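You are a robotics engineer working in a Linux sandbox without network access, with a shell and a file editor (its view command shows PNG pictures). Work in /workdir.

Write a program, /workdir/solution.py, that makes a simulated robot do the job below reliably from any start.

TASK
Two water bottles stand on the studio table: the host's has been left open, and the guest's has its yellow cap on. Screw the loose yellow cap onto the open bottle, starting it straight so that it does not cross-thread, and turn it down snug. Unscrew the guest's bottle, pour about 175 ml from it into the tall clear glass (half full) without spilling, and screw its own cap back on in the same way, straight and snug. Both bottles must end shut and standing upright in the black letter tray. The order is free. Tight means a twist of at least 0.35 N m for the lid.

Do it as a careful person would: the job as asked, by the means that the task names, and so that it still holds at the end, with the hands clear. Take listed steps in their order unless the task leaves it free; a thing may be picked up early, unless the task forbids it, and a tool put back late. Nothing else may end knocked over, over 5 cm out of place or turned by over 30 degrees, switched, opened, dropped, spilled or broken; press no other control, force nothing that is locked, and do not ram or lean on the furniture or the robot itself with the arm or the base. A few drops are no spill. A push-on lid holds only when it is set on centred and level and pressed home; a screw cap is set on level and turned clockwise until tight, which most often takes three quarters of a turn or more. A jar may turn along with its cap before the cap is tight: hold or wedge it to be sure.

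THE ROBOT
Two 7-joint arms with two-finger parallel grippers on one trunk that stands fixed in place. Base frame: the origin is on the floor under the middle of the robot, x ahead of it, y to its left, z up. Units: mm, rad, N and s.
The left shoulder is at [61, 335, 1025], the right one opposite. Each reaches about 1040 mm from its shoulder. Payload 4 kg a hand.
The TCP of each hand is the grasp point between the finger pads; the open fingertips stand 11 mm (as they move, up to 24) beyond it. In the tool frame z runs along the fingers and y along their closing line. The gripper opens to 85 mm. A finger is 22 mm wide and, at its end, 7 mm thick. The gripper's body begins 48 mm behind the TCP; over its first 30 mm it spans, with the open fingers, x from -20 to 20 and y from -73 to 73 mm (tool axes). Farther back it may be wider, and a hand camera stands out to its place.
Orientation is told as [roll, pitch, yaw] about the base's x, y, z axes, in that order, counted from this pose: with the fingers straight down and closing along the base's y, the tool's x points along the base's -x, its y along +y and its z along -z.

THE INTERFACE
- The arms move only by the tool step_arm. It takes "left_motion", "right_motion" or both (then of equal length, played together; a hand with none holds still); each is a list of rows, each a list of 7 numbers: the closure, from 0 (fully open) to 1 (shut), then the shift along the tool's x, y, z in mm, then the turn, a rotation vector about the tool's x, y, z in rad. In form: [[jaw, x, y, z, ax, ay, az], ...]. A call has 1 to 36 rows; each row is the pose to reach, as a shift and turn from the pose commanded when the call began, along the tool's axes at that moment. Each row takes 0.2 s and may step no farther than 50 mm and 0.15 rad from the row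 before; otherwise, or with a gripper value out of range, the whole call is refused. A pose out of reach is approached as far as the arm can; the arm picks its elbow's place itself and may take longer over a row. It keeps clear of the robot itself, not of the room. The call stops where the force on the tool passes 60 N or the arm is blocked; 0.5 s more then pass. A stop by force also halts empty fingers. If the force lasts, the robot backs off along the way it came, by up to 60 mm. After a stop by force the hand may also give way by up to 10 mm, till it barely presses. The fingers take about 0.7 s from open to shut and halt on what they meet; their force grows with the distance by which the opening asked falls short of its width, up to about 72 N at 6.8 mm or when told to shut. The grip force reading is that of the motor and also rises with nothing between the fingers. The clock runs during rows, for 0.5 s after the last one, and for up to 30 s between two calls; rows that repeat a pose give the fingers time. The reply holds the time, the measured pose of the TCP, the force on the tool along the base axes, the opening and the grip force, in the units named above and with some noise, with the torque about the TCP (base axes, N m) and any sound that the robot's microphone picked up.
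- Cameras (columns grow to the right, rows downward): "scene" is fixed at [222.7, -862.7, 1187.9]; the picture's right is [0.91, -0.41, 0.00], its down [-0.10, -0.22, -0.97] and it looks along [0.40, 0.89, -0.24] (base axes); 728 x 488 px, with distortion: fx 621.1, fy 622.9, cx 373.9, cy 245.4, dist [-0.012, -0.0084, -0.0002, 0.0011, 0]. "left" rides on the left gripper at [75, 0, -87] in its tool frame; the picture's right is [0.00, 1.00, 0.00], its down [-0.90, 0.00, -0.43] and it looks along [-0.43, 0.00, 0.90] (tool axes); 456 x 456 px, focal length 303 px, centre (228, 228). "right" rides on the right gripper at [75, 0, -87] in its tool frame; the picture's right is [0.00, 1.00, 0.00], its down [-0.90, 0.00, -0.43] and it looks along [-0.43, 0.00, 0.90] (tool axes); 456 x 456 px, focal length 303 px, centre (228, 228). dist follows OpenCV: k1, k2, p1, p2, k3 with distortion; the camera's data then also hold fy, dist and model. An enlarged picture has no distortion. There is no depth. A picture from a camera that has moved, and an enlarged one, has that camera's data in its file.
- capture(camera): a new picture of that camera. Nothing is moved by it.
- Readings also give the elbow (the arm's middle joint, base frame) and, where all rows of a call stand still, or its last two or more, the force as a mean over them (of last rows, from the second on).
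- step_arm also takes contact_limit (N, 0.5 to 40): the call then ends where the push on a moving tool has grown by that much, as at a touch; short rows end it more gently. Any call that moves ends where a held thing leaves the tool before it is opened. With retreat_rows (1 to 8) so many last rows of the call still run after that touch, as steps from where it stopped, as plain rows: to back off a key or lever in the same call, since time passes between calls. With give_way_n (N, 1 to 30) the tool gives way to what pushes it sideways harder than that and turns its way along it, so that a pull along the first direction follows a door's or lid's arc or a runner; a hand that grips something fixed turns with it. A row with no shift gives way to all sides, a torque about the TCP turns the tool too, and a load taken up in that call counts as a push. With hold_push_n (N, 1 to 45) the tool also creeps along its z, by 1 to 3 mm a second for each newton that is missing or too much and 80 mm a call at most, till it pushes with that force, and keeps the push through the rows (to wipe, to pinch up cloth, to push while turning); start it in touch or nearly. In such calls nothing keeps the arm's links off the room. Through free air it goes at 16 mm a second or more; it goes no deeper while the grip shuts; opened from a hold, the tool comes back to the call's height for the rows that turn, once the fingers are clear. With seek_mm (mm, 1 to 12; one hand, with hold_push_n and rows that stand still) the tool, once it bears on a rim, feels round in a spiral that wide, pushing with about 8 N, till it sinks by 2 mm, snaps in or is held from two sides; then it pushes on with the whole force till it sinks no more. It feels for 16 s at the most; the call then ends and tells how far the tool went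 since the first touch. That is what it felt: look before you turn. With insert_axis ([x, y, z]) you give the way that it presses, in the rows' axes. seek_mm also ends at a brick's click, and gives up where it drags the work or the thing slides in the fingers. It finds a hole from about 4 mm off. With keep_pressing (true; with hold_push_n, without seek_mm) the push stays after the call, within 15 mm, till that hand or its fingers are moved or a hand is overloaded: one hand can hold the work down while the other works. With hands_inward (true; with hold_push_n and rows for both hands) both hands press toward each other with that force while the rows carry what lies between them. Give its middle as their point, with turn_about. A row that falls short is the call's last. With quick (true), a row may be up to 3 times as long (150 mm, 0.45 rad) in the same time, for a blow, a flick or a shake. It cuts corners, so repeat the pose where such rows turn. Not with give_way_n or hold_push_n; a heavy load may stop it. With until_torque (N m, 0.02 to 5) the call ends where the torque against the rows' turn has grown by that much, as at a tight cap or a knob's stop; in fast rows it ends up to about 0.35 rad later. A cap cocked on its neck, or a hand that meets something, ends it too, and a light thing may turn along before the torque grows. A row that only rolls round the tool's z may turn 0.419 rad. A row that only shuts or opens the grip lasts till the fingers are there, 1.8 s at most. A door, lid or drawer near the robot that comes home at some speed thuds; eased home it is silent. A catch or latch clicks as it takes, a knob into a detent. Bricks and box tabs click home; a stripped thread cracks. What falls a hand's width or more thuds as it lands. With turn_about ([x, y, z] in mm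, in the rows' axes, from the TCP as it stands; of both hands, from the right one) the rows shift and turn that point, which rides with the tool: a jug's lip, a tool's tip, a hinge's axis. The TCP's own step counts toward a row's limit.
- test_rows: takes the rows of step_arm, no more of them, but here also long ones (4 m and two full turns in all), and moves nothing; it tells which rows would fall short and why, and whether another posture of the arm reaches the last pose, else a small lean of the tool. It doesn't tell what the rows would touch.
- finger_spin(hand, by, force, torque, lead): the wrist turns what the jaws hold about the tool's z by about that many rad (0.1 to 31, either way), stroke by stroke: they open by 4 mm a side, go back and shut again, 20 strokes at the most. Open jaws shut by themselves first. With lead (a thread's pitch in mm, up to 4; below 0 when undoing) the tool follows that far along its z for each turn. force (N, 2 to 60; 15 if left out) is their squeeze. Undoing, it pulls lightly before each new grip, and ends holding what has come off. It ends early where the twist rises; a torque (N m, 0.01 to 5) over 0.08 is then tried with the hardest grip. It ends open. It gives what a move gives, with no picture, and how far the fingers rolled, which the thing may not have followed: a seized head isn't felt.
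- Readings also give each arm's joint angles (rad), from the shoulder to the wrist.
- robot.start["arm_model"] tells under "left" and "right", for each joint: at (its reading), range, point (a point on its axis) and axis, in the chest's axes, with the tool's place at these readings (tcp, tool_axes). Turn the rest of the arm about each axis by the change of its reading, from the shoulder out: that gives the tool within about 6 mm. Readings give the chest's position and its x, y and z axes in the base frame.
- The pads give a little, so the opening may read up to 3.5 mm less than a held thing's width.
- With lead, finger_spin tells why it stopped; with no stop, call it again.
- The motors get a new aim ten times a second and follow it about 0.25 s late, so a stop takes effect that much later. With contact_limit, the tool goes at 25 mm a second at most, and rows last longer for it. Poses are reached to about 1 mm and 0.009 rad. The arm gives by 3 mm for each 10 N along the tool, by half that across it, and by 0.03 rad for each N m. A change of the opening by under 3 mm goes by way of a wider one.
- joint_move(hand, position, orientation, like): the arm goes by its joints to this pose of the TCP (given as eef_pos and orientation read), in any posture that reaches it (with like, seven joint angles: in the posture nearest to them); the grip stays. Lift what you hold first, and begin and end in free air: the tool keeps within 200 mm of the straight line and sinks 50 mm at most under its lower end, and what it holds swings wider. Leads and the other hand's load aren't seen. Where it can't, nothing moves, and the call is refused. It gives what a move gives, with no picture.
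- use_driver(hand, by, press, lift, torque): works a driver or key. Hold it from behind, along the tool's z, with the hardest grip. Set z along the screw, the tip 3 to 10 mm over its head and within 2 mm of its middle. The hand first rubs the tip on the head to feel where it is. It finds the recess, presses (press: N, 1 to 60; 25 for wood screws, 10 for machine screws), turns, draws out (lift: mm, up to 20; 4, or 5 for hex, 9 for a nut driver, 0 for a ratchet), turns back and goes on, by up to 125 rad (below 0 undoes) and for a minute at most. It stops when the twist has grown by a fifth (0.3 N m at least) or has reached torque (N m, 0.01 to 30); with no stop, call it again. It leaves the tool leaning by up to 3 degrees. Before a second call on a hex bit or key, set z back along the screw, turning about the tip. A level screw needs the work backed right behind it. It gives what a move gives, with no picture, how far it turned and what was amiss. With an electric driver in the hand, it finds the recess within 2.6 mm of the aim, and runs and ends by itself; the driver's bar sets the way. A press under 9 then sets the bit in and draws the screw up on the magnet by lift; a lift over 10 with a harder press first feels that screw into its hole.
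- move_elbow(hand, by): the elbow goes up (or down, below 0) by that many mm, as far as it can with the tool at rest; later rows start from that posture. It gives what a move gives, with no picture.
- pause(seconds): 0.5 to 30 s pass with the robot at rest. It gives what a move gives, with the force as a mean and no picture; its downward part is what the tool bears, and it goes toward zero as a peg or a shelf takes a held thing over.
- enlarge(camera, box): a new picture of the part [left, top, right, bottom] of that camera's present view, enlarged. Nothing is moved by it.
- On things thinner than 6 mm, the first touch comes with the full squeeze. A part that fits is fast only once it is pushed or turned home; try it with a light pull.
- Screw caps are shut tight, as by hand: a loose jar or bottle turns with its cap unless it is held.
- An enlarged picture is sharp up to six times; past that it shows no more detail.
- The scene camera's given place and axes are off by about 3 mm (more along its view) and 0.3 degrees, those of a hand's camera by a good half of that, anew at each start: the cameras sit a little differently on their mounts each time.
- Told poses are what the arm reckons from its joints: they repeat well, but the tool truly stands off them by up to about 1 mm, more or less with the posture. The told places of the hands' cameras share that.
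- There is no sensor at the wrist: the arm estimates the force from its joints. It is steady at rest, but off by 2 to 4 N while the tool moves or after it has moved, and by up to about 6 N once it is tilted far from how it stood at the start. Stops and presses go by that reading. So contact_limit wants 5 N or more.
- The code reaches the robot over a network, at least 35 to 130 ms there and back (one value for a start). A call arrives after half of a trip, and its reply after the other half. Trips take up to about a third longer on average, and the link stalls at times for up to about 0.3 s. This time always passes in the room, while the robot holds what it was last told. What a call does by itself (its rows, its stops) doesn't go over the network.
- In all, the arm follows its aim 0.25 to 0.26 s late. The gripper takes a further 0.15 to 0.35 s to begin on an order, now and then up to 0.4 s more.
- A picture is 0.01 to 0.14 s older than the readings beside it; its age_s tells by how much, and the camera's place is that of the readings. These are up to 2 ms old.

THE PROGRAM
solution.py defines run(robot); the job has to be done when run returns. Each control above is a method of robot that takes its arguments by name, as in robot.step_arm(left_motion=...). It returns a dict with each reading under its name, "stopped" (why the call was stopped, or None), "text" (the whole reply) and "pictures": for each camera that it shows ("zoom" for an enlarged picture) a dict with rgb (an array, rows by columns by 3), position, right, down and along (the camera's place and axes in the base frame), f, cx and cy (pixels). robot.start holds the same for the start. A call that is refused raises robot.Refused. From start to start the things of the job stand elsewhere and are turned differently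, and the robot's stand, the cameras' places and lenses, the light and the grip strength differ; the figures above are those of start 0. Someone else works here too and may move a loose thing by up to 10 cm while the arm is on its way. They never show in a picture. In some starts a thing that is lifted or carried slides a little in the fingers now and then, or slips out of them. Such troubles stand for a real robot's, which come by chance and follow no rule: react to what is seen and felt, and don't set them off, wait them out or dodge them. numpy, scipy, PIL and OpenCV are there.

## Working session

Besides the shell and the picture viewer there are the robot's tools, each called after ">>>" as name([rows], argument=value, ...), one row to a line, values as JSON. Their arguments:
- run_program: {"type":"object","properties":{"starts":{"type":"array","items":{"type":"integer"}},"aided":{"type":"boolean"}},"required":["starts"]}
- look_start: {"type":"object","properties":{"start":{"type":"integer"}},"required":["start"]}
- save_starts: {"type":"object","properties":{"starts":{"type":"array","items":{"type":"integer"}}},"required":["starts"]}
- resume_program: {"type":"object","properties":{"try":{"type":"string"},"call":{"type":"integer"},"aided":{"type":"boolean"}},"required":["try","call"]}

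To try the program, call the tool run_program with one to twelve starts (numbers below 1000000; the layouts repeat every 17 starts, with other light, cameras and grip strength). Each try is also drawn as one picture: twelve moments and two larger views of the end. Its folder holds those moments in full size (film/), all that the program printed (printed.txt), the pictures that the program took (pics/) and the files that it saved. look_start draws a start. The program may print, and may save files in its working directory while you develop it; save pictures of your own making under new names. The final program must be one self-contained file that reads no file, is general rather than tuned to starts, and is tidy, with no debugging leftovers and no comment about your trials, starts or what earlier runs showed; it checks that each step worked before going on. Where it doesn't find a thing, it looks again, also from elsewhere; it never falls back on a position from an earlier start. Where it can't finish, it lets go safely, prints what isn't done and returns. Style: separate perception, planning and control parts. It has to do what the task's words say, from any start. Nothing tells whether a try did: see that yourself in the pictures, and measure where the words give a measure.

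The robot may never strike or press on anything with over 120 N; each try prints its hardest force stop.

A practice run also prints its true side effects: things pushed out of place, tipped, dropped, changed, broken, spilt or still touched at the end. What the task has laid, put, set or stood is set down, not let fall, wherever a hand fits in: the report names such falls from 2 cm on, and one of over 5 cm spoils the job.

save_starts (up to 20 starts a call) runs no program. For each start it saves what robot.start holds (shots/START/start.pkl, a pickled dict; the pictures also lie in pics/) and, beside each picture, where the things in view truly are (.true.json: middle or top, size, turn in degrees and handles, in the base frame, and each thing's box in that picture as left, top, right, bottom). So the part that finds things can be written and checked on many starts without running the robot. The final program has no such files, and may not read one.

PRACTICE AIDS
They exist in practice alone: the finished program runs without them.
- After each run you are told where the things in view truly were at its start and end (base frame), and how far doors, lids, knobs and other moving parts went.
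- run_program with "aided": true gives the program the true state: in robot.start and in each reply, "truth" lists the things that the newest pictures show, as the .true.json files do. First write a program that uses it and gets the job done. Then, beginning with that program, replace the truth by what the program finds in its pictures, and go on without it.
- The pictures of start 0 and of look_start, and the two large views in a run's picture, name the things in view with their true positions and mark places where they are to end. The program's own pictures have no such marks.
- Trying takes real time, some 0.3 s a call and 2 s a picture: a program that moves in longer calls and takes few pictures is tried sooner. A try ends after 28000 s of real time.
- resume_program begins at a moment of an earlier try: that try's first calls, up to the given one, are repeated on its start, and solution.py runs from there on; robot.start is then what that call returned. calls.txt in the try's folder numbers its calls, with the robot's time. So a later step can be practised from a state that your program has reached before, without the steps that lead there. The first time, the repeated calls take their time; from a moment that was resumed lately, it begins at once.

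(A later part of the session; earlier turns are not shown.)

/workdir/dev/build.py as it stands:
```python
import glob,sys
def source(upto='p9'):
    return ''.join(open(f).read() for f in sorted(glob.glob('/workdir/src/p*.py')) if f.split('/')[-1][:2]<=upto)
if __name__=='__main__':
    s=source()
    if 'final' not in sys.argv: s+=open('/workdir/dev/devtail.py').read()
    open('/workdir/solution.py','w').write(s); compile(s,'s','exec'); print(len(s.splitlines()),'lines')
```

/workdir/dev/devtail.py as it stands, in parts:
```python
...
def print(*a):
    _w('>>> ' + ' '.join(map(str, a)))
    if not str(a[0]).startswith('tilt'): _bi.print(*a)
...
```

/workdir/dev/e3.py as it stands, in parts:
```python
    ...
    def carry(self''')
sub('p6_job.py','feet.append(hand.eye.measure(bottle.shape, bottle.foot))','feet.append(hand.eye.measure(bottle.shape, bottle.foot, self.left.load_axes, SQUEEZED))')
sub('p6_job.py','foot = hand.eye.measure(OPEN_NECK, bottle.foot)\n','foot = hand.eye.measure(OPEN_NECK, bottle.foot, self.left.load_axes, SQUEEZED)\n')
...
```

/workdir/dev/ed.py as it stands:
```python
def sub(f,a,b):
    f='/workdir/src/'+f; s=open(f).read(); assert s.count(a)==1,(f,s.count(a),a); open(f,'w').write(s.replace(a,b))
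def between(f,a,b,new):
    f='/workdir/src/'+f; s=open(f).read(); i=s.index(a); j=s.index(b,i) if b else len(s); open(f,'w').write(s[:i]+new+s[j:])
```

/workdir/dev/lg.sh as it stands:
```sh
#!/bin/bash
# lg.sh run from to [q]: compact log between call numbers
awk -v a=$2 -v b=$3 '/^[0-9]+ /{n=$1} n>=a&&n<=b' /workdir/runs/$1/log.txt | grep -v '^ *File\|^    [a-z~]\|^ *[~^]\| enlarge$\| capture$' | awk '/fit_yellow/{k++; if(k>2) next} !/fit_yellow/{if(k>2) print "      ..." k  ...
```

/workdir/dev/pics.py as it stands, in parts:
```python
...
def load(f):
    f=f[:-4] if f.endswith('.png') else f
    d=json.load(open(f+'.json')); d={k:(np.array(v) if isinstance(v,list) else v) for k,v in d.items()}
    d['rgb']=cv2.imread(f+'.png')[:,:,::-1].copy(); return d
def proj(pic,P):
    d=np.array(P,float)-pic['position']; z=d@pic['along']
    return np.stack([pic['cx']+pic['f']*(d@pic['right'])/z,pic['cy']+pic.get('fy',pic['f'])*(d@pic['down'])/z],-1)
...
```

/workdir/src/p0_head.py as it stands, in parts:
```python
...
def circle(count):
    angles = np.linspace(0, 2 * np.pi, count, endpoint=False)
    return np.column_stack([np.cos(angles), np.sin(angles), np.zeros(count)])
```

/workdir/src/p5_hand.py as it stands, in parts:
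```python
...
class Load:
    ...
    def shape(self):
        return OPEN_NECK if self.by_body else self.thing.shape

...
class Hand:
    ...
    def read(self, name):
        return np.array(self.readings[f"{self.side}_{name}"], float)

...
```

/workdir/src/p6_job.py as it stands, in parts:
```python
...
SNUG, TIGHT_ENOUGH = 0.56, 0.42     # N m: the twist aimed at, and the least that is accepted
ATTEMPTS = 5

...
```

```bash
cd /workdir/dev; ./lg.sh 019_start10 300 330 | tail -28; echo ......; ./lg.sh 019_start10 385 399 | tail -22; echo ......; ./lg.sh 019_start10 455 471 | tail -20;  echo ......; ./lg.sh 019_start10 510 520 | tail -12; echo ......; ./lg.sh 019_start10 596 607 | tail -12
```

```text
313 swing/try_swing joint_move R p[320.0 -300.1 1289.9] F[-0 -1 1] Mz0.11 w49.1 g0 t635/1753
   cheapest hold the bottle: -0.3490658503988659
314 swing/try_swing joint_move L p[498.5 -123.6 1099.6] F[-1 -3 4] Mz0.13 w85.2 g0 t642/1761
315 settle/pause L p[498.8 -123.4 1100.0] F[-0 -2 4] Mz0.05 w85.2 g0 R p[320.0 -300.2 1289.9] F[-1 -2 2] Mz0.16 w49.1 g0 t644/1762
   fit_yellow 5 [572.8 -151.0 753.2] d[3.4 -2.0 -0.8] sup 1.00
317 hold/go L p[502.7 -125.0 893.7] F[-2 -2 3] Mz0.46 w85.2 g0 t646/1765
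318 settle/pause L p[502.4 -125.1 893.9] F[-2 -2 3] Mz0.45 w85.2 g0 R p[320.0 -300.2 1289.8] F[-1 -1 2] Mz0.10 w49.1 g0 t647/1766
   fit_yellow 5 [571.8 -151.2 753.7] d[-0.9 -0.1 -0.3] sup 0.97
320 creep/feel L p[572.1 -151.9 868.8] F[-2 -1 5] Mz0.20 w85.2 g0 t651/1771
321 take/set_jaw L p[572.7 -151.1 870.2] F[-1 -1 7] Mz0.31 w60.1 g41 t654/1774
   TRUE water bottle [570.0, -150.0, 861.0] tilt 0 yaw -111.0
   TRUE lid [570.0, -150.0, 964.0] tilt 0 yaw 178.0
322 take/pause L p[572.6 -151.1 870.2] F[-1 -1 7] Mz0.33 w60.1 g41 R p[320.0 -300.1 1289.9] F[-1 -1 2] Mz0.09 w49.1 g0 t655/1776
   fit_yellow 2 [-108.6 0.8 19.4] d[5.4 0.8 -3.1] sup 1.00
324 lift/carry L p[572.2 -151.7 902.7] F[-2 -3 5] Mz0.61 w57.6 g30 t656/1780
   TRUE water bottle [569.0, -151.0, 860.0] tilt 0 yaw -112.0
   TRUE lid [569.0, -151.0, 964.0] tilt 0 yaw 177.0
   fit_yellow 2 [-117.1 13.3 -17.8] d[-3.0 12.5 -42.1] sup 0.25
   fit_yellow 2 [-132.9 0.9 21.7] d[-11.0 0.1 -4.2] sup 0.44
   ...4 fits
>>> The host's bottle has slid by 23.6 mm.
>>> Trouble: the host's bottle is sliding out of the left hand.
326 feel_down/feel L p[572.3 -151.8 902.7] F[-3 -3 5] Mz0.61 w57.6 g27 t658/1784 STOP r4 touch
   TRUE lid [570.0, -151.0, 964.0] tilt 0 yaw 177.0
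327 feel_down/feel L p[572.2 -151.7 902.7] F[-2 -4 4] Mz0.50 w57.2 g27 t660/1787 STOP r6 touch
328 release/set_jaw L p[572.2 -151.8 902.9] F[-2 -4 5] Mz0.51 w84.8 g0 t662/1789
329 withdraw/go L p[501.7 -125.8 902.4] F[-0 -3 2] Mz0.31 w84.8 g0 t663/1791
330 withdraw/go L p[501.6 -126.7 1100.4] F[-2 -1 4] Mz0.31 w84.8 g0 t665/1793
......
387 feel_down/feel L p[470.1 -150.4 869.8] F[-2 -2 2] Mz0.25 w60.1 g40 t801/1971 STOP r3 touch
   TRUE water bottle [468.0, -149.0, 861.0] tilt 0 yaw -118.0
   TRUE lid [468.0, -149.0, 964.0] tilt 0 yaw 172.0
388 feel_down/feel L p[470.1 -150.3 869.8] F[-1 -2 2] Mz0.19 w60.1 g40 t803/1973 STOP r5 touch
389 release/set_jaw L p[470.1 -150.4 870.0] F[-2 -2 4] Mz0.27 w85.2 g0 t804/1975
   TRUE water bottle [468.0, -149.0, 860.0] tilt 0 yaw -118.0
390 withdraw/go L p[401.3 -118.5 869.9] F[-2 -2 4] Mz0.33 w85.2 g0 t805/1976
391 withdraw/go L p[402.1 -118.5 1100.0] F[-2 -2 4] Mz0.28 w85.2 g0 t808/1979
392 swing/try_swing joint_move L p[329.9 520.2 1230.3] F[1 1 4] Mz-0.05 w85.2 g0 t816/1986
   cheapest reach the cap: 0.10977236283716163
393 swing/try_swing joint_move R p[625.1 -115.0 1099.4] F[-2 -1 0] Mz0.04 w49.1 g0 t821/1990
394 settle/pause L p[330.0 520.1 1230.1] F[-1 0 4] Mz-0.11 w85.2 g0 R p[624.9 -114.9 1099.8] F[-1 -1 -1] Mz0.03 w49.1 g0 t822/1991
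   fit_yellow 3 [624.7 -114.2 756.3] d[-0.1 1.1 2.3] sup 0.70
   fit_yellow 3 [623.0 -114.1 769.9] d[4.7 1.2 0.3] sup 0.42
   ...19 fits
396 come_over/go R p[623.6 -114.0 824.7] F[-1 -1 0] Mz-0.02 w49.1 g0 t829/2001
397 settle/pause L p[330.0 520.2 1230.1] F[-1 0 4] Mz-0.14 w85.2 g0 R p[623.9 -114.1 825.5] F[-1 -1 1] Mz0.04 w49.1 g0 t830/2003
   fit_yellow 3 [621.1 -113.0 749.3] d[-3.6 1.2 -4.7] sup 0.34
   fit_yellow 3 [619.6 -109.6 766.4] d[1.3 4.6 -3.2] sup 0.19
   ...19 fits
>>> Trouble: the guest's cap is not under the right hand.
399 withdraw/go R p[624.0 -114.2 1099.9] F[-1 0 1] Mz0.08 w49.1 g0 t837/2013
......
460 swing/try_swing joint_move R p[500.1 -370.4 1099.5] F[-1 0 0] Mz0.12 w31.6 g31 t990/2264
   TRUE lid [500.0, -370.0, 1080.0] tilt 180 yaw 105.0
461 lay_cap/carry R p[500.4 -371.3 801.7] F[0 -0 1] Mz-0.12 w31.6 g31 t995/2272
   TRUE lid [501.0, -371.0, 782.0] tilt 180 yaw 105.0
462 feel_down/feel R p[500.2 -371.4 776.2] F[-1 -1 3] Mz0.16 w31.6 g31 t998/2277 STOP r11 touch
   TRUE lid [501.0, -371.0, 757.0] tilt 180 yaw 105.0
463 feel_down/feel R p[500.3 -371.4 776.2] F[-1 -0 3] Mz0.12 w31.6 g31 t999/2280 STOP r4 touch
464 release/set_jaw R p[500.3 -371.4 776.2] F[-1 -1 2] Mz0.12 w49.7 g0 t1001/2282
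   TRUE lid [501.0, -371.0, 756.0] tilt 180 yaw 105.0
465 roll_over/go R p[503.2 -363.3 781.5] F[1 0 2] Mz0.04 w49.7 g0 t1003/2285
466 creep/feel R p[502.5 -363.6 777.0] F[0 0 3] Mz-0.02 w49.7 g0 t1003/2286
467 roll_over/set_jaw R p[502.3 -363.6 777.2] F[0 1 2] Mz-0.01 w31.6 g31 t1005/2288
   TRUE lid [500.0, -371.0, 757.0] tilt 180 yaw 105.0
468 roll_over/go R p[504.0 -363.5 802.3] F[0 0 1] Mz-0.17 w31.6 g31 t1006/2290
   TRUE lid [501.0, -371.0, 782.0] tilt 179 yaw 104.0
469 retrieve/roll_over R p[493.6 -391.4 790.9] F[-2 -0 2] Mz-0.09 w24.8 g0 t1010/2297 STOP r15 the held thing left the tool; the commanded pose is now
   TRUE lid [506.0, -351.0, 756.0] tilt 180 yaw 125.0
>>> Trouble: the right hand did not get through: r15 the held thing left the tool; the commanded pose is now the measured one.
470 release/set_jaw R p[493.7 -391.4 790.9] F[-2 -0 2] Mz-0.16 w39.6 g0 t1012/2299
471 withdraw/go R p[493.5 -391.5 1100.1] F[-1 -2 2] Mz0.31 w39.6 g0 t1014/2303
......
514 take/set_jaw R p[506.0 -350.9 775.8] F[-1 0 1] Mz0.03 w30.8 g30 t1113/2476
   TRUE lid [506.0, -351.0, 757.0] tilt 180 yaw 125.0
515 take/pause L p[330.3 520.1 1229.8] F[-2 -1 1] Mz0.20 w85.2 g0 R p[506.0 -350.9 775.8] F[-1 1 1] Mz0.03 w30.8 g30 t1114/2478
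516 comes_free/feel R p[505.9 -350.8 789.6] F[-0 -1 0] Mz-0.01 w30.8 g31 t1116/2483
   TRUE lid [505.0, -351.0, 770.0] tilt 180 yaw 125.0
517 withdraw/go R p[505.0 -351.7 1100.3] F[-1 -2 1] Mz-0.09 w30.8 g30 t1121/2493
   TRUE lid [504.0, -352.0, 1081.0] tilt 180 yaw 125.0
518 swing/try_swing joint_move R p[501.6 -362.9 1100.0] F[-1 -1 1] Mz-0.03 w24.4 g0 t1124/2499 STOP stopped (right hand): the held thing left the tool
   TRUE lid [479.0, -356.0, 756.0] tilt 180 yaw 151.0
519 try_swing/confirm_loss pause L p[330.3 520.1 1229.8] F[-1 -2 1] Mz0.15 w85.2 g0 R p[501.8 -363.1 1099.9] F[-1 -2 2] Mz-0.01 w24.4 g0 t1125/2500
>>> Trouble: the guest's cap slipped out of the right hand.
520 release/set_jaw R p[501.8 -363.1 1099.9] F[-1 -1 2] Mz-0.03 w40.4 g0 t1127/2502
......
   TRUE lid [500.0, -370.0, 757.0] tilt 0 yaw 126.0
601 take/pause L p[330.0 519.8 1230.1] F[-1 0 3] Mz-0.11 w85.2 g0 R p[500.4 -369.8 776.1] F[-0 -1 1] Mz0.00 w31.2 g30 t1307/2858
   fit_yellow 3 [0.1 -0.2 25.2] d[-0.1 -0.2 -0.9] sup 0.63
603 comes_free/feel R p[500.6 -369.8 790.0] F[-2 -1 -0] Mz-0.02 w31.2 g30 t1310/2866
   TRUE lid [500.0, -369.0, 771.0] tilt 0 yaw 126.0
   TRUE lid [500.0, -370.0, 771.0] tilt 0 yaw 126.0
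   fit_yellow 3 [0.2 -0.2 25.1] d[0.1 -0.2 -0.1] sup 0.64
605 withdraw/go R p[500.5 -369.9 1078.1] F[-1 -1 2] Mz0.05 w24.8 g0 t1315/2877 STOP r18 the held thing left the tool; the commanded pose is now the me
   TRUE lid [509.0, -347.0, 756.0] tilt 0 yaw 132.0
606 go/confirm_loss pause L p[330.0 519.8 1230.1] F[0 1 3] Mz-0.21 w85.2 g0 R p[500.5 -369.9 1077.9] F[-1 -0 1] Mz-0.05 w24.8 g0 t1316/2879
>>> Trouble: the guest's cap slipped out of the right hand.
607 release/set_jaw R p[500.5 -369.9 1077.9] F[-0 -0 1] Mz-0.02 w39.6 g0 t1317/2881
```

```bash
cd /workdir/dev; python3 - <<'E'
from ed import sub
sub('p6_job.py','ATTEMPTS = 5','ATTEMPTS = 10')
E
python3 build.py final; mkdir -p ../old/src_020; cp ../src/* ../old/src_020/; tail -5 ../solution.py; grep -c "from where it was" ../runs/01[3-9]_start*/printed.txt | grep -v ":0"
```

```text
1856 lines
        for step in (job.cap_host, job.serve_guest, job.cap_guest, job.put_cap_aside):
            job.persist(step)
        checked = job.persist(job.tidy)
    undone = job.left_undone() + ["the bottles could not be checked"] * (not checked)
    print("Not done: " + "; ".join(undone) + "." if undone else "The job is done.")
../runs/013_start4/printed.txt:1
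../runs/014_start3/printed.txt:1
../runs/017_start0/printed.txt:20
../runs/017_start1/printed.txt:2
../runs/017_start12/printed.txt:3
../runs/017_start14/printed.txt:4
../runs/017_start2/printed.txt:21
../runs/018_start15/printed.txt:1
```

>>> run_program(starts=[1003,1004,1005,1006,1007,1008,1009,1010,1011,1012,1013,1014])

```text
start 1003: the program ran to its end; ended at 463 s after 259 calls; force stops 0; side effects: none; picture: runs/020_start1003/film.png
truly, at the start (base frame, mm): water bottle middle [648.0, -359.0, 856.0], turned 138.0 degrees; letter tray middle [570.0, -50.0, 782.0], turned 0.0 degrees; water bottle middle [537.0, 204.0, 856.0], turned -65.0 degrees; tall glass middle [626.0, 311.0, 825.0], turned 60.0 degrees; lid middle [537.0, 204.0, 960.0], turned -65.0 degrees; lid middle [500.0, -320.0, 756.0], turned -90.0 degrees
truly, at the end (base frame, mm): water bottle middle [617.0, -149.0, 860.0], turned 148.0 degrees; letter tray middle [570.0, -50.0, 782.0], turned 0.0 degrees; water bottle middle [544.0, -1.0, 860.0], turned -65.0 degrees; tall glass middle [626.0, 311.0, 825.0], turned 60.0 degrees
truly, parts that move: guest boom swivel turns from 0 (shut) to 40 (open) degrees: -0 at the start, -0 to -0 on the way, -0 at the end; dial turns from 0 (shut) to 355 (open) degrees: 0 at the start, 0 to 0 on the way, 0 at the end; host boom swivel turns from 0 (shut) to 40 (open) degrees: -0 at the start, -0 to -0 on the way, -0 at the end; host boom arm turns from 0 (shut) to 45 (open) degrees: -0 at the start, -0 to -0 on the way, -0 at the end; guest gain knob turns from 0 (shut) to 270 (open) degrees: 135 at the start, 135 to 135 on the way, 135 at the end; host gain knob turns from 0 (shut) to 270 (open) degrees: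 135 at the start, 135 to 135 on the way, 135 at the end
The host's bottle is shut: 272 degrees, 0.57 N m.
The glass holds about 177 ml.
The guest's cap has slid by 1.0 mm.
The guest's bottle is shut: 260 degrees, 0.62 N m.
The job is done.

start 1004: the program ran to its end; ended at 534 s after 300 calls; force stops 0; side effects: none; picture: runs/020_start1004/film.png
truly, at the start (base frame, mm): water bottle middle [633.0, -353.0, 856.0], turned 132.0 degrees; letter tray middle [570.0, -50.0, 782.0], turned 0.0 degrees; water bottle middle [510.0, 241.0, 856.0], turned 0.0 degrees; tall glass middle [585.0, 425.0, 825.0], turned 38.0 degrees; lid middle [510.0, 241.0, 960.0], turned 0.0 degrees; lid middle [500.0, -320.0, 756.0], turned -90.0 degrees
truly, at the end (base frame, mm): water bottle middle [623.0, -151.0, 860.0], turned 141.0 degrees; letter tray middle [570.0, -50.0, 782.0], turned 0.0 degrees; water bottle middle [544.0, 2.0, 860.0], turned 5.0 degrees; tall glass middle [585.0, 425.0, 825.0], turned 38.0 degrees
truly, parts that move: dial turns from 0 (shut) to 355 (open) degrees: 0 at the start, 0 to 0 on the way, 0 at the end; host boom swivel turns from 0 (shut) to 40 (open) degrees: -0 at the start, -0 to -0 on the way, -0 at the end; host boom arm turns from 0 (shut) to 45 (open) degrees: -0 at the start, -0 to -0 on the way, -0 at the end; guest gain knob turns from 0 (shut) to 270 (open) degrees: 135 at the start, 135 to 135 on the way, 135 at the end; host gain knob turns from 0 (shut) to 270 (open) degrees: 135 at the start, 135 to 135 on the way, 135 at the end; guest boom swivel turns from 0 (shut) to 40 (open) degrees: -0 at the start, -0 to -0 on the way, -0 at the end
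The host's bottle is shut: 261 degrees, 0.54 N m.
The guest's bottle has slid by 4.7 mm.
The glass holds about 182 ml.
The guest's cap has slid by 0.8 mm.
The guest's bottle is shut: 247 degrees, 0.55 N m.
The job is done.

start 1005: the program ran to its end; ended at 479 s after 260 calls; force stops 0; side effects: none; picture: runs/020_start1005/film.png
truly, at the start (base frame, mm): water bottle middle [580.0, -311.0, 856.0], turned 90.0 degrees; letter tray middle [520.0, 0.0, 782.0], turned 0.0 degrees; water bottle middle [630.0, 230.0, 856.0], turned -129.0 degrees; tall glass middle [626.0, 401.0, 825.0], turned 6.0 degrees; lid middle [630.0, 230.0, 960.0], turned -129.0 degrees; guest boom swivel middle [704.0, 171.0, 847.0], turned to -0.0 degrees (shut 0.0, open 40.0)
truly, at the end (base frame, mm): water bottle middle [570.0, -95.0, 860.0], turned 76.0 degrees; letter tray middle [520.0, 0.0, 782.0], turned 0.0 degrees; water bottle middle [500.0, 52.0, 860.0], turned -128.0 degrees; tall glass middle [626.0, 401.0, 825.0], turned 6.0 degrees
truly, parts that move: guest boom swivel turns from 0 (shut) to 40 (open) degrees: -0 at the start, -0 to -0 on the way, -0 at the end; dial turns from 0 (shut) to 355 (open) degrees: 0 at the start, 0 to 0 on the way, 0 at the end; host boom swivel turns from 0 (shut) to 40 (open) degrees: -0 at the start, -0 to -0 on the way, -0 at the end; guest fader slides from 0 (shut) to 60 (open) mm: 60 at the start, 60 to 60 on the way, 60 at the end; guest mute button slides from 0 (shut) to 2 (open) mm: -0 at the start, -0 to -0 on the way, -0 at the end; guest gain knob turns from 0 (shut) to 270 (open) degrees: 135 at the start, 135 to 135 on the way, 135 at the end; host boom arm turns from 0 (shut) to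 45 (open) degrees: -0 at the start, -0 to -0 on the way, -0 at the end; guest boom arm turns from 0 (shut) to 45 (open) degrees: -0 at the start, -0 to -0 on the way, -0 at the end
The host's bottle is shut: 272 degrees, 0.57 N m.
The glass holds about 183 ml.
The guest's cap has slid by 0.9 mm.
The guest's bottle is shut: 260 degrees, 0.56 N m.
The job is done.

start 1006: the program ran to its end; ended at 493 s after 263 calls; force stops 0; side effects: none; picture: runs/020_start1006/film.png
truly, at the start (base frame, mm): water bottle middle [584.0, -368.0, 856.0], turned 15.0 degrees; letter tray middle [570.0, -50.0, 782.0], turned 0.0 degrees; water bottle middle [657.0, 201.0, 856.0], turned 175.0 degrees; tall glass middle [452.0, 237.0, 825.0], turned -3.0 degrees; lid middle [657.0, 201.0, 960.0], turned 175.0 degrees
truly, at the end (base frame, mm): water bottle middle [622.0, -142.0, 860.0], turned 32.0 degrees; letter tray middle [570.0, -50.0, 782.0], turned 0.0 degrees; water bottle middle [575.0, 2.0, 860.0], turned 174.0 degrees; tall glass middle [452.0, 237.0, 825.0], turned -3.0 degrees
truly, parts that move: host boom swivel turns from 0 (shut) to 40 (open) degrees: -0 at the start, -0 to -0 on the way, -0 at the end; guest gain knob turns from 0 (shut) to 270 (open) degrees: 135 at the start, 135 to 135 on the way, 135 at the end; guest fader slides from 0 (shut) to 60 (open) mm: 60 at the start, 60 to 60 on the way, 60 at the end; guest mute button slides from 0 (shut) to 2 (open) mm: -0 at the start, -0 to -0 on the way, -0 at the end; host fader slides from 0 (shut) to 60 (open) mm: 60 at the start, 60 to 60 on the way, 60 at the end; guest boom swivel turns from 0 (shut) to 40 (open) degrees: -0 at the start, -0 to -0 on the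 way, -0 at the end; host boom arm turns from 0 (shut) to 45 (open) degrees: -0 at the start, -0 to -0 on the way, -0 at the end; guest boom arm turns from 0 (shut) to 45 (open) degrees: -0 at the start, -0 to -0 on the way, -0 at the end
The host's bottle is shut: 271 degrees, 0.80 N m.
The glass holds about 185 ml.
The guest's bottle is shut: 266 degrees, 0.66 N m.
The job is done.

start 1007: the program ran to its end; ended at 486 s after 272 calls; force stops 0; side effects: none; picture: runs/020_start1007/film.png
truly, at the start (base frame, mm): water bottle middle [603.0, -262.0, 856.0], turned 63.0 degrees; letter tray middle [570.0, 0.0, 782.0], turned 0.0 degrees; water bottle middle [536.0, 241.0, 856.0], turned 132.0 degrees; tall glass middle [678.0, 453.0, 825.0], turned 158.0 degrees; lid middle [536.0, 241.0, 960.0], turned 132.0 degrees; guest boom swivel middle [754.0, 171.0, 847.0], turned to -0.0 degrees (shut 0.0, open 40.0)
truly, at the end (base frame, mm): water bottle middle [596.0, -96.0, 860.0], turned 82.0 degrees; letter tray middle [570.0, 0.0, 782.0], turned 0.0 degrees; water bottle middle [517.0, 53.0, 860.0], turned 130.0 degrees; tall glass middle [678.0, 453.0, 825.0], turned 158.0 degrees
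truly, parts that move: guest boom swivel turns from 0 (shut) to 40 (open) degrees: -0 at the start, -0 to -0 on the way, -0 at the end; dial turns from 0 (shut) to 355 (open) degrees: 0 at the start, 0 to 0 on the way, 0 at the end; host boom swivel turns from 0 (shut) to 40 (open) degrees: -0 at the start, -0 to -0 on the way, -0 at the end; guest fader slides from 0 (shut) to 60 (open) mm: 60 at the start, 60 to 60 on the way, 60 at the end; host boom arm turns from 0 (shut) to 45 (open) degrees: -0 at the start, -0 to -0 on the way, -0 at the end; guest gain knob turns from 0 (shut) to 270 (open) degrees: 135 at the start, 135 to 135 on the way, 135 at the end; guest mute button slides from 0 (shut) to 2 (open) mm: -0 at the start, -0 to -0 on the way, -0 at the end
The host's cap has slid by 2.4 mm.
The host's bottle is shut: 271 degrees, 0.56 N m.
The glass holds about 173 ml.
The guest's cap has slid by 2.9 mm.
The guest's bottle is shut: 263 degrees, 0.61 N m.
The job is done.

start 1008: the program ran to its end; ended at 608 s after 339 calls; force stops 0; side effects: none; picture: runs/020_start1008/film.png
truly, at the start (base frame, mm): water bottle middle [499.0, -348.0, 856.0], turned 90.0 degrees; letter tray middle [470.0, -50.0, 782.0], turned 0.0 degrees; water bottle middle [431.0, 191.0, 856.0], turned -111.0 degrees; tall glass middle [491.0, 319.0, 825.0], turned -110.0 degrees; lid middle [431.0, 191.0, 960.0], turned -111.0 degrees; lid middle [400.0, -320.0, 756.0], turned -90.0 degrees; host boom swivel middle [664.0, -237.0, 847.0], turned to -0.0 degrees (shut 0.0, open 40.0); guest boom swivel middle [654.0, 121.0, 847.0], turned to -0.0 degrees (shut 0.0, open 40.0)
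truly, at the end (base frame, mm): water bottle middle [521.0, -142.0, 860.0], turned 114.0 degrees; letter tray middle [471.0, -50.0, 782.0], turned 0.0 degrees; water bottle middle [448.0, 3.0, 860.0], turned -110.0 degrees; tall glass middle [491.0, 319.0, 825.0], turned -110.0 degrees; lid middle [521.0, -142.0, 964.0], turned 157.0 degrees
truly, parts that move: host boom swivel turns from 0 (shut) to 40 (open) degrees: -0 at the start, -0 to -0 on the way, -0 at the end; guest boom swivel turns from 0 (shut) to 40 (open) degrees: -0 at the start, -0 to -0 on the way, -0 at the end; dial turns from 0 (shut) to 355 (open) degrees: 0 at the start, 0 to 0 on the way, 0 at the end; guest fader slides from 0 (shut) to 60 (open) mm: 60 at the start, 60 to 60 on the way, 60 at the end; guest mute button slides from 0 (shut) to 2 (open) mm: -0 at the start, -0 to -0 on the way, -0 at the end; guest gain knob turns from 0 (shut) to 270 (open) degrees: 135 at the start, 135 to 135 on the way, 135 at the end; host boom arm turns from 0 (shut) to 45 (open) degrees: -0 at the start, -0 to -0 on the way, -0 at the end; host fader slides from 0 (shut) to 60 (open) mm: 60 at the start, 60 to 60 on the way, 60 at the end
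Trouble: the host's cap slipped out of the right hand.
The host's bottle is shut: 271 degrees, 0.61 N m.
The glass holds about 179 ml.
The guest's bottle is shut: 261 degrees, 0.54 N m.
The job is done.

start 1009: the program ran to its end; ended at 466 s after 258 calls; force stops 0; side effects: none; picture: runs/020_start1009/film.png
truly, at the start (base frame, mm): water bottle middle [591.0, -337.0, 856.0], turned -105.0 degrees; letter tray middle [520.0, -50.0, 782.0], turned 0.0 degrees; water bottle middle [637.0, 196.0, 856.0], turned -14.0 degrees; tall glass middle [476.0, 216.0, 825.0], turned 24.0 degrees; lid middle [637.0, 196.0, 960.0], turned -14.0 degrees; lid middle [450.0, -320.0, 756.0], turned -90.0 degrees
truly, at the end (base frame, mm): water bottle middle [569.0, -147.0, 860.0], turned -90.0 degrees; letter tray middle [520.0, -50.0, 782.0], turned 0.0 degrees; water bottle middle [471.0, -50.0, 860.0], turned -14.0 degrees; tall glass middle [476.0, 216.0, 825.0], turned 24.0 degrees; lid middle [471.0, -50.0, 964.0], turned 23.0 degrees; lid middle [569.0, -147.0, 964.0], turned 122.0 degrees
truly, parts that move: guest boom swivel turns from 0 (shut) to 40 (open) degrees: -0 at the start, -0 to -0 on the way, -0 at the end; host boom swivel turns from 0 (shut) to 40 (open) degrees: -0 at the start, -0 to -0 on the way, -0 at the end; guest fader slides from 0 (shut) to 60 (open) mm: 60 at the start, 60 to 60 on the way, 60 at the end; guest mute button slides from 0 (shut) to 2 (open) mm: -0 at the start, -0 to -0 on the way, -0 at the end; guest gain knob turns from 0 (shut) to 270 (open) degrees: 135 at the start, 135 to 135 on the way, 135 at the end; host boom arm turns from 0 (shut) to 45 (open) degrees: -0 at the start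, -0 to -0 on the way, -0 at the end; guest boom arm turns from 0 (shut) to 45 (open) degrees: -0 at the start, -0 to -0 on the way, -0 at the end; dial turns from 0 (shut) to 355 (open) degrees: 0 at the start, 0 to 0 on the way, 0 at the end
The host's bottle is shut: 273 degrees, 0.69 N m.
The glass holds about 178 ml.
The guest's cap has slid by 0.7 mm.
The guest's bottle is shut: 261 degrees, 0.56 N m.
The job is done.

start 1010: the program ran to its end; ended at 487 s after 259 calls; force stops 0; side effects: none; picture: runs/020_start1010/film.png
truly, at the start (base frame, mm): water bottle middle [639.0, -307.0, 856.0], turned -177.0 degrees; letter tray middle [540.0, 50.0, 782.0], turned -5.0 degrees; water bottle middle [660.0, 288.0, 856.0], turned 96.0 degrees; tall glass middle [507.0, 399.0, 825.0], turned -76.0 degrees; lid middle [660.0, 288.0, 960.0], turned 96.0 degrees
truly, at the end (base frame, mm): water bottle middle [579.0, -52.0, 860.0], turned 166.0 degrees; letter tray middle [540.0, 50.0, 782.0], turned -5.0 degrees; water bottle middle [492.0, 79.0, 860.0], turned 94.0 degrees; tall glass middle [507.0, 399.0, 825.0], turned -76.0 degrees
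truly, parts that move: dial turns from 0 (shut) to 355 (open) degrees: 0 at the start, 0 to 0 on the way, 0 at the end; host boom swivel turns from 0 (shut) to 40 (open) degrees: -0 at the start, -0 to -0 on the way, -0 at the end; host boom arm turns from 0 (shut) to 45 (open) degrees: -0 at the start, -0 to -0 on the way, -0 at the end; guest gain knob turns from 0 (shut) to 270 (open) degrees: 135 at the start, 135 to 135 on the way, 135 at the end; host gain knob turns from 0 (shut) to 270 (open) degrees: 135 at the start, 135 to 135 on the way, 135 at the end; guest boom swivel turns from 0 (shut) to 40 (open) degrees: -0 at the start, -0 to -0 on the way, -0 at the end; guest boom arm turns from 0 (shut) to 45 (open) degrees: -0 at the start, -0 to -0 on the way, -0 at the end
The host's cap has slid by 0.8 mm.
The host's cap has slid by 0.8 mm.
The host's bottle is shut: 273 degrees, 0.61 N m.
The glass holds about 185 ml.
The guest's bottle is shut: 261 degrees, 0.68 N m.
The job is done.

start 1011: the program ran to its end; ended at 485 s after 274 calls; force stops 0; side effects: none; picture: runs/020_start1011/film.png
truly, at the start (base frame, mm): water bottle middle [571.0, -360.0, 856.0], turned -159.0 degrees; letter tray middle [520.0, -50.0, 782.0], turned 0.0 degrees; water bottle middle [611.0, 234.0, 856.0], turned 161.0 degrees; tall glass middle [593.0, 439.0, 825.0], turned 179.0 degrees; lid middle [611.0, 234.0, 960.0], turned 161.0 degrees; lid middle [450.0, -320.0, 756.0], turned -90.0 degrees
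truly, at the end (base frame, mm): water bottle middle [570.0, -149.0, 860.0], turned -140.0 degrees; letter tray middle [520.0, -50.0, 782.0], turned 0.0 degrees; water bottle middle [527.0, 26.0, 860.0], turned 164.0 degrees; tall glass middle [593.0, 439.0, 825.0], turned 179.0 degrees; lid middle [570.0, -149.0, 964.0], turned 166.0 degrees
truly, parts that move: dial turns from 0 (shut) to 355 (open) degrees: 0 at the start, 0 to 0 on the way, 0 at the end; host boom swivel turns from 0 (shut) to 40 (open) degrees: -0 at the start, -0 to -0 on the way, -0 at the end; guest fader slides from 0 (shut) to 60 (open) mm: 60 at the start, 60 to 60 on the way, 60 at the end; guest mute button slides from 0 (shut) to 2 (open) mm: -0 at the start, -0 to -0 on the way, -0 at the end; guest gain knob turns from 0 (shut) to 270 (open) degrees: 135 at the start, 135 to 135 on the way, 135 at the end; guest boom swivel turns from 0 (shut) to 40 (open) degrees: -0 at the start, -0 to -0 on the way, -0 at the end; host boom arm turns from 0 (shut) to 45 (open) degrees: -0 at the start, -0 to -0 on the way, -0 at the end; guest boom arm turns from 0 (shut) to 45 (open) degrees: -0 at the start, -0 to -0 on the way, -0 at the end
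The host's bottle is shut: 271 degrees, 0.67 N m.
The glass holds about 181 ml.
The guest's bottle is shut: 259 degrees, 0.50 N m.
The job is done.

start 1012: the program ran to its end; ended at 480 s after 267 calls; force stops 0; side effects: none; picture: runs/020_start1012/film.png
truly, at the start (base frame, mm): water bottle middle [601.0, -321.0, 856.0], turned -114.0 degrees; letter tray middle [570.0, 0.0, 782.0], turned 0.0 degrees; water bottle middle [573.0, 272.0, 856.0], turned 62.0 degrees; tall glass middle [563.0, 483.0, 825.0], turned 24.0 degrees; lid middle [573.0, 272.0, 960.0], turned 62.0 degrees; lid middle [500.0, -270.0, 756.0], turned -90.0 degrees; host boom swivel middle [764.0, -187.0, 847.0], turned to -0.0 degrees (shut 0.0, open 40.0)
truly, at the end (base frame, mm): water bottle middle [589.0, -102.0, 860.0], turned -89.0 degrees; letter tray middle [570.0, 0.0, 782.0], turned 0.0 degrees; water bottle middle [521.0, 47.0, 860.0], turned 64.0 degrees; tall glass middle [563.0, 483.0, 825.0], turned 24.0 degrees
truly, parts that move: host boom swivel turns from 0 (shut) to 40 (open) degrees: -0 at the start, -0 to -0 on the way, -0 at the end; dial turns from 0 (shut) to 355 (open) degrees: 0 at the start, 0 to 0 on the way, 0 at the end; guest fader slides from 0 (shut) to 60 (open) mm: 60 at the start, 60 to 60 on the way, 60 at the end; guest mute button slides from 0 (shut) to 2 (open) mm: -0 at the start, -0 to -0 on the way, -0 at the end; guest gain knob turns from 0 (shut) to 270 (open) degrees: 135 at the start, 135 to 135 on the way, 135 at the end; host fader slides from 0 (shut) to 60 (open) mm: 60 at the start, 60 to 60 on the way, 60 at the end; guest boom swivel turns from 0 (shut) to 40 (open) degrees: -0 at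 the start, -0 to -0 on the way, -0 at the end; host boom arm turns from 0 (shut) to 45 (open) degrees: -0 at the start, -0 to -0 on the way, -0 at the end
The host's bottle is shut: 272 degrees, 0.67 N m.
The glass holds about 177 ml.
The guest's bottle is shut: 262 degrees, 0.55 N m.
The job is done.

start 1013: the program ran to its end; ended at 472 s after 261 calls; force stops 0; side effects: none; picture: runs/020_start1013/film.png
truly, at the start (base frame, mm): water bottle middle [549.0, -305.0, 856.0], turned -131.0 degrees; letter tray middle [520.0, -50.0, 782.0], turned 0.0 degrees; water bottle middle [516.0, 206.0, 856.0], turned -6.0 degrees; tall glass middle [572.0, 373.0, 825.0], turned -115.0 degrees; lid middle [516.0, 206.0, 960.0], turned -6.0 degrees; lid middle [450.0, -320.0, 756.0], turned -90.0 degrees; guest boom swivel middle [704.0, 121.0, 847.0], turned to -0.0 degrees (shut 0.0, open 40.0); host boom swivel middle [714.0, -237.0, 847.0], turned to -0.0 degrees (shut 0.0, open 40.0)
truly, at the end (base frame, mm): water bottle middle [565.0, -149.0, 860.0], turned -130.0 degrees; letter tray middle [521.0, -50.0, 782.0], turned 0.0 degrees; water bottle middle [519.0, 22.0, 860.0], turned -4.0 degrees; tall glass middle [572.0, 373.0, 825.0], turned -115.0 degrees; lid middle [565.0, -149.0, 964.0], turned 121.0 degrees
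truly, parts that move: guest boom swivel turns from 0 (shut) to 40 (open) degrees: -0 at the start, -0 to -0 on the way, -0 at the end; host boom swivel turns from 0 (shut) to 40 (open) degrees: -0 at the start, -0 to -0 on the way, -0 at the end; dial turns from 0 (shut) to 355 (open) degrees: 0 at the start, 0 to 0 on the way, 0 at the end; guest fader slides from 0 (shut) to 60 (open) mm: 60 at the start, 60 to 60 on the way, 60 at the end; guest mute button slides from 0 (shut) to 2 (open) mm: -0 at the start, -0 to -0 on the way, -0 at the end; guest gain knob turns from 0 (shut) to 270 (open) degrees: 135 at the start, 135 to 135 on the way, 135 at the end; host boom arm turns from 0 (shut) to 45 (open) degrees: -0 at the start, -0 to -0 on the way, -0 at the end
The host's bottle is shut: 272 degrees, 0.62 N m.
The glass holds about 175 ml.
The guest's bottle is shut: 261 degrees, 0.56 N m.
The job is done.

start 1014: the program ran to its end; ended at 509 s after 276 calls; force stops 0; side effects: none; picture: runs/020_start1014/film.png
truly, at the start (base frame, mm): water bottle middle [625.0, -310.0, 856.0], turned 73.0 degrees; letter tray middle [570.0, 0.0, 782.0], turned 0.0 degrees; water bottle middle [517.0, 254.0, 856.0], turned -165.0 degrees; tall glass middle [546.0, 535.0, 825.0], turned -112.0 degrees; lid middle [517.0, 254.0, 960.0], turned -165.0 degrees; guest boom swivel middle [754.0, 171.0, 847.0], turned to -0.0 degrees (shut 0.0, open 40.0)
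truly, at the end (base frame, mm): water bottle middle [588.0, -96.0, 860.0], turned 98.0 degrees; letter tray middle [570.0, 0.0, 782.0], turned 0.0 degrees; water bottle middle [515.0, 59.0, 860.0], turned -176.0 degrees; tall glass middle [546.0, 535.0, 825.0], turned -112.0 degrees
truly, parts that move: guest boom swivel turns from 0 (shut) to 40 (open) degrees: -0 at the start, -0 to -0 on the way, -0 at the end; dial turns from 0 (shut) to 355 (open) degrees: 0 at the start, 0 to 0 on the way, 0 at the end; host boom swivel turns from 0 (shut) to 40 (open) degrees: -0 at the start, -0 to -0 on the way, -0 at the end; guest fader slides from 0 (shut) to 60 (open) mm: 60 at the start, 60 to 60 on the way, 60 at the end; guest mute button slides from 0 (shut) to 2 (open) mm: -0 at the start, -0 to -0 on the way, -0 at the end; guest gain knob turns from 0 (shut) to 270 (open) degrees: 135 at the start, 135 to 135 on the way, 135 at the end; host fader slides from 0 (shut) to 60 (open) mm: 60 at the start, 60 to 60 on the way, 60 at the end; host boom arm turns from 0 (shut) to 45 (open) degrees: -0 at the start, -0 to -0 on the way, -0 at the end
The host's bottle has slid by 33.0 mm.
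Trouble: the host's bottle is sliding out of the left hand.
The host's cap has slid by 0.8 mm.
The host's bottle is shut: 272 degrees, 0.73 N m.
The glass holds about 173 ml.
The guest's bottle has slid by 7.7 mm.
The guest's cap has slid by 1.2 mm.
The guest's bottle is shut: 260 degrees, 0.56 N m.
The job is done.
```

View /workdir/runs/020_start1004/film.png

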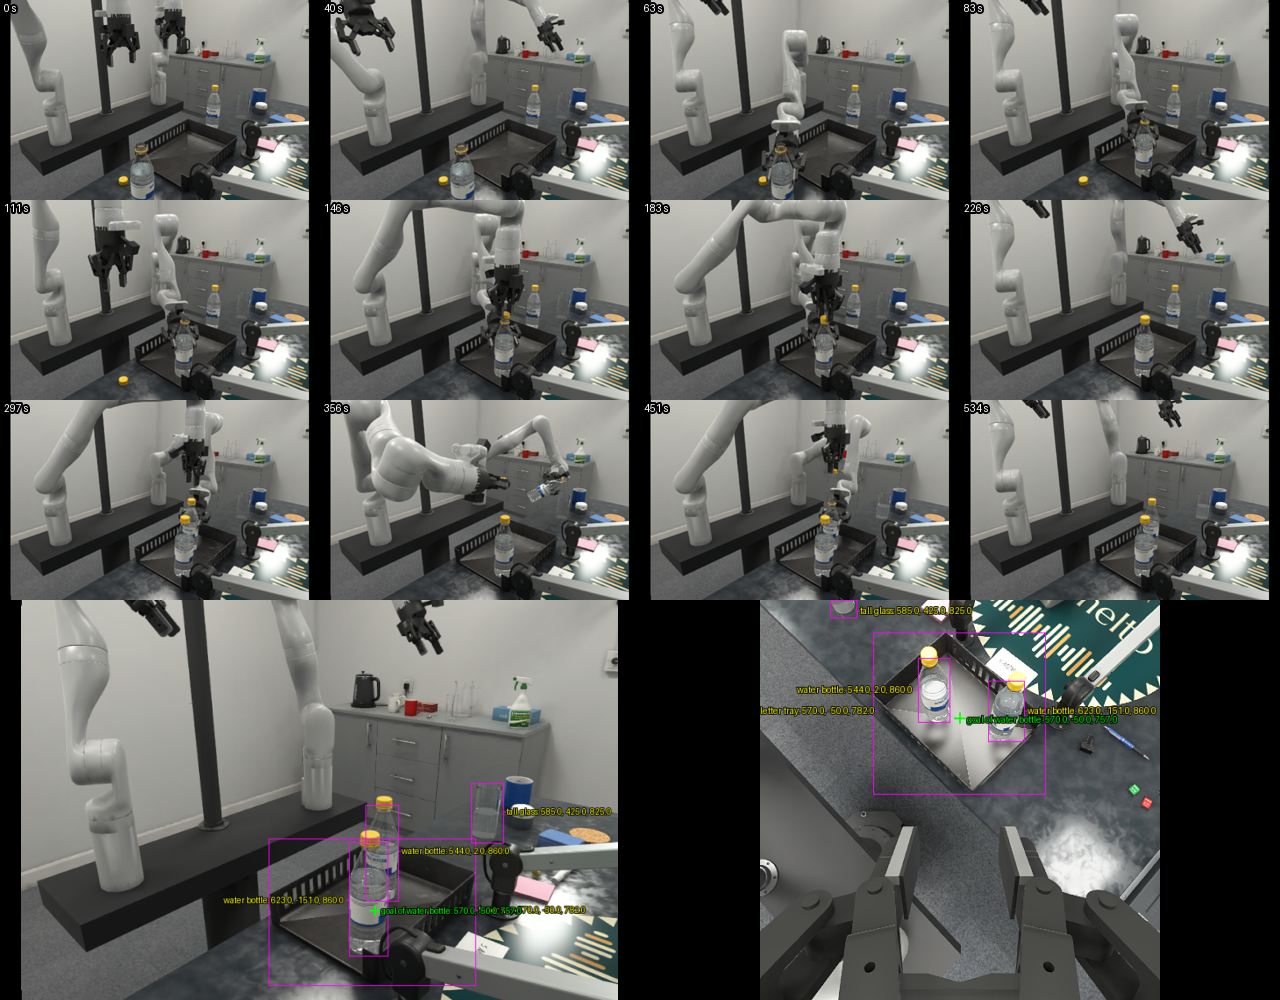

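```bash
cd /workdir; ls runs/020_start1004 runs/020_start1004/film; python3 -c "
from PIL import Image; import glob
for f in sorted(glob.glob('runs/020_start1004/film/*')):
    try: print(f, Image.open(f).size)
    except Exception as e: print(f)
"; ls dev
```

```text
runs/020_start1004:
calls.txt
film
film.png
pics
printed.txt
solution.py

runs/020_start1004/film:
00_0s.png
01_40s.png
02_63s.png
03_83s.png
04_111s.png
05_146s.png
06_183s.png
07_226s.png
08_297s.png
09_356s.png
10_451s.png
11_534s.png
runs/020_start1004/film/00_0s.png (640, 400)
runs/020_start1004/film/01_40s.png (640, 400)
runs/020_start1004/film/02_63s.png (640, 400)
runs/020_start1004/film/03_83s.png (640, 400)
runs/020_start1004/film/04_111s.png (640, 400)
runs/020_start1004/film/05_146s.png (640, 400)
runs/020_start1004/film/06_183s.png (640, 400)
runs/020_start1004/film/07_226s.png (640, 400)
runs/020_start1004/film/08_297s.png (640, 400)
runs/020_start1004/film/09_356s.png (640, 400)
runs/020_start1004/film/10_451s.png (640, 400)
runs/020_start1004/film/11_534s.png (640, 400)
__pycache__
build.py
data.py
devtail.py
e1.py
e2.py
e3.py
e4.py
ed.py
exp_fall.py
exp_lift.py
kin.py
lg.sh
lib.py
mk.sh
mont.py
pics.py
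reach.py
rp.py
sl.py
survey_prog.py
t_a.py
t_b.py
t_cal.py
t_cal2.py
t_cal3.py
t_dbg.py
t_fit.py
t_glass.py
t_glass2.py
t_held.py
t_hollow.py
t_inhand.py
t_inhand2.py
t_lev2.py
t_lev3.py
t_lev4.py
t_lev5.py
t_level.py
t_mount.py
t_mount2.py
t_mount3.py
t_plan.py
t_plan2.py
t_plan3.py
t_tight.py
t_turn.py
t_yellow.py
```

```bash
cd /workdir/dev; cat pics.py | head -30; cat mont.py; head -c 600 ../runs/020_start1004/pics/010_zoom.json; echo; sed -n 1,6p ../runs/020_start1004/calls.txt | cut -c1-200
cat > verify.py <<'E'
import sys,glob,json,re,numpy as np,cv2,pics
def truth(layout):
    for f in glob.glob(f'/workdir/shots/{layout}/pics/*.true.json'):
        d=json.load(open(f))
        for t in (d if isinstance(d,list) else d.get('things',d)):
            if t['name']=='tall glass': return np.array(t['centre'])
def proj(p,P):
    l=(P-np.array(p['position']))@np.array([p['right'],p['down'],p['along']]).T
    return np.array([p['cx'],p['cy']])-0.5+p['f']*l[...,:2]/l[...,2:], l[...,2]
G=[];C=[]
for run in sys.argv[1:]:
    s=int(run.split('start')[1]); g=truth(s%17); foot=np.array([g[0],g[1],750.])
    fs=sorted(glob.glob(f'/workdir/runs/{run}/pics/*_zoom.png'),key=lambda f:int(f.split('/')[-1].split('_')[0]))
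    last=None
    for f in fs:
        p=json.load(open(f[:-4]+'.json')); p=p.get('camera',p)
        p=pics.load(f); px,d=proj(p,g)
        h,w=p['rgb'].shape[:2]
        if d>0 and np.abs(px-[w/2,h/2]).max()<0.15*w and 150<w*d/p['f']<330 and p['position'][1]<g[1]-200: last=p
    p=last; im=np.ascontiguousarray(p['rgb']).astype(np.uint8)
    a0=np.arctan2(*(np.array(p['position'])-foot)[1::-1])
    for ml,col in ((150,(255,80,80)),(175,(0,255,0)),(200,(255,80,80))):
        z=13+ml*1e3/(np.pi*29.3**2)
        for lo,hi in ((-0.15,0.15),):
            a=a0+np.linspace(lo,hi,8); P=foot+np.column_stack([29.3*np.cos(a),29.3*np.sin(a),np.full(8,z)])
            cv2.polylines(im,[np.round(proj(p,P)[0]).astype(np.int32)],False,col,1)
    a=np.linspace(0,6.3,24); P=foot+np.column_stack([31.5*np.cos(a),31.5*np.sin(a),np.full(24,150)])
    for q in proj(p,P)[0]: cv2.circle(im,tuple(np.round(q).astype(int)),1,(255,255,0),-1)
    h,w=im.shape[:2]; im=cv2.resize(im[:,int(w*.2):int(w*.8)],(264,440),interpolation=cv2.INTER_AREA)
    ml=re.search(r'about (\d+)',open(f'/workdir/runs/{run}/printed.txt').read())
    cv2.putText(im,f'{s} {ml and ml.group(1)}',(3,14),0,0.5,(0,255,0),1); G.append(im)
    C.append(np.vstack([cv2.resize(cv2.imread(f)[...,::-1],(220,220),interpolation=cv2.INTER_AREA) for f in fs[-2:]]))
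def grid(L,n,name):
    while len(L)%n: L.append(L[0]*0)
    cv2.imwrite(name,np.vstack([np.hstack(L[i:i+n]) for i in range(0,len(L),n)])[...,::-1])
grid(G,6,'/tmp/g.png'); grid(C,6,'/tmp/c.png')
E
python3 verify.py $(cd ../runs; ls -d 020_*)
```

```text
import json,cv2,numpy as np
def load(f):
    f=f[:-4] if f.endswith('.png') else f
    d=json.load(open(f+'.json')); d={k:(np.array(v) if isinstance(v,list) else v) for k,v in d.items()}
    d['rgb']=cv2.imread(f+'.png')[:,:,::-1].copy(); return d
def proj(pic,P):
    d=np.array(P,float)-pic['position']; z=d@pic['along']
    return np.stack([pic['cx']+pic['f']*(d@pic['right'])/z,pic['cy']+pic.get('fy',pic['f'])*(d@pic['down'])/z],-1)
def circ(c,r,n=72):
    a=np.linspace(0,2*np.pi,n,endpoint=False); return np.array(c,float)+r*np.stack([np.cos(a),np.sin(a),0*a],1)
def big(pic,s): return cv2.resize(pic['rgb'][:,:,::-1],None,fx=s,fy=s,interpolation=cv2.INTER_CUBIC)
def dots(im,pic,P,s,col=(0,0,255),r=1):
    for u,v in proj(pic,P)*s: cv2.circle(im,(int(u),int(v)),r,col,-1)
def unwrap(pic,c,half=45,z0=-10,z1=230,s=4,front=None):
    """picture resampled on the vertical plane through c facing the camera (or on the front of a cylinder)"""
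    c=np.array(c,float); d=pic['position']-c; d[2]=0; d/=np.linalg.norm(d); e=np.array([-d[1],d[0],0])
    X,Z=np.meshgrid(np.arange(-half,half,1/s),np.arange(z1,z0,-1/s))
    P=c+X[...,None]*e+Z[...,None]*np.array([0,0,1.])
    if front: P=P+np.sign(front)*np.sqrt(np.maximum(front**2-X**2,0))[...,None]*d
    uv=proj(pic,P).astype(np.float32)-0.5
    im=cv2.remap(pic['rgb'][:,:,::-1].copy(),uv[...,0],uv[...,1],cv2.INTER_CUBIC)
    return im
def ruler(im,half,z0,z1,s):
    for z in range(0,z1,10):
        y=int((z1-z)*s); cv2.line(im,(0,y),(14,y),(0,255,0),1); cv2.putText(im,str(z),(16,y+4),0,0.35,(0,255,0),1)
        for x in range(-30,31,10): cv2.circle(im,(int((x+half)*s),y),1,(0,0,255),-1)
    return im
import sys,cv2,numpy as np
def mont(files,cols=3,h=456,out='/tmp/m.png',label=True):
    ims=[]
    for f in files:
        i=cv2.imread(f) if isinstance(f,str) else f
        s=h/i.shape[0]; i=cv2.resize(i,None,fx=s,fy=s,interpolation=cv2.INTER_AREA if s<1 else cv2.INTER_CUBIC)
        if label and isinstance(f,str): cv2.putText(i,f.split('/')[-1][:-4],(4,14),0,0.45,(0,255,0),1)
        ims.append(i)
    rows=[np.hstack(ims[k:k+cols]) for k in range(0,len(ims),cols)]
    W=max(r.shape[1] for r in rows)
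    cv2.imwrite(out,np.vstack([np.pad(r,((0,0),(0,W-r.shape[1]),(0,0))) for r in rows]))
if __name__=='__main__':
    mont(sys.argv[3:],int(sys.argv[1]),int(sys.argv[2]))
{"position": [381.0, 127.6, 1304.1], "right": [-0.1802, -0.9836, -0.0007], "down": [-0.9701, 0.1778, -0.1651], "along": [0.1625, -0.0291, -0.9862], "f": 1818.2, "cx": 912.0, "cy": 480.0, "age_s": 0.038}
1 0.1 s capture
2 0.2 s capture
3 10.4 s joint_move
4 10.6 s capture
5 11.7 s pause
6 11.8 s enlarge
```

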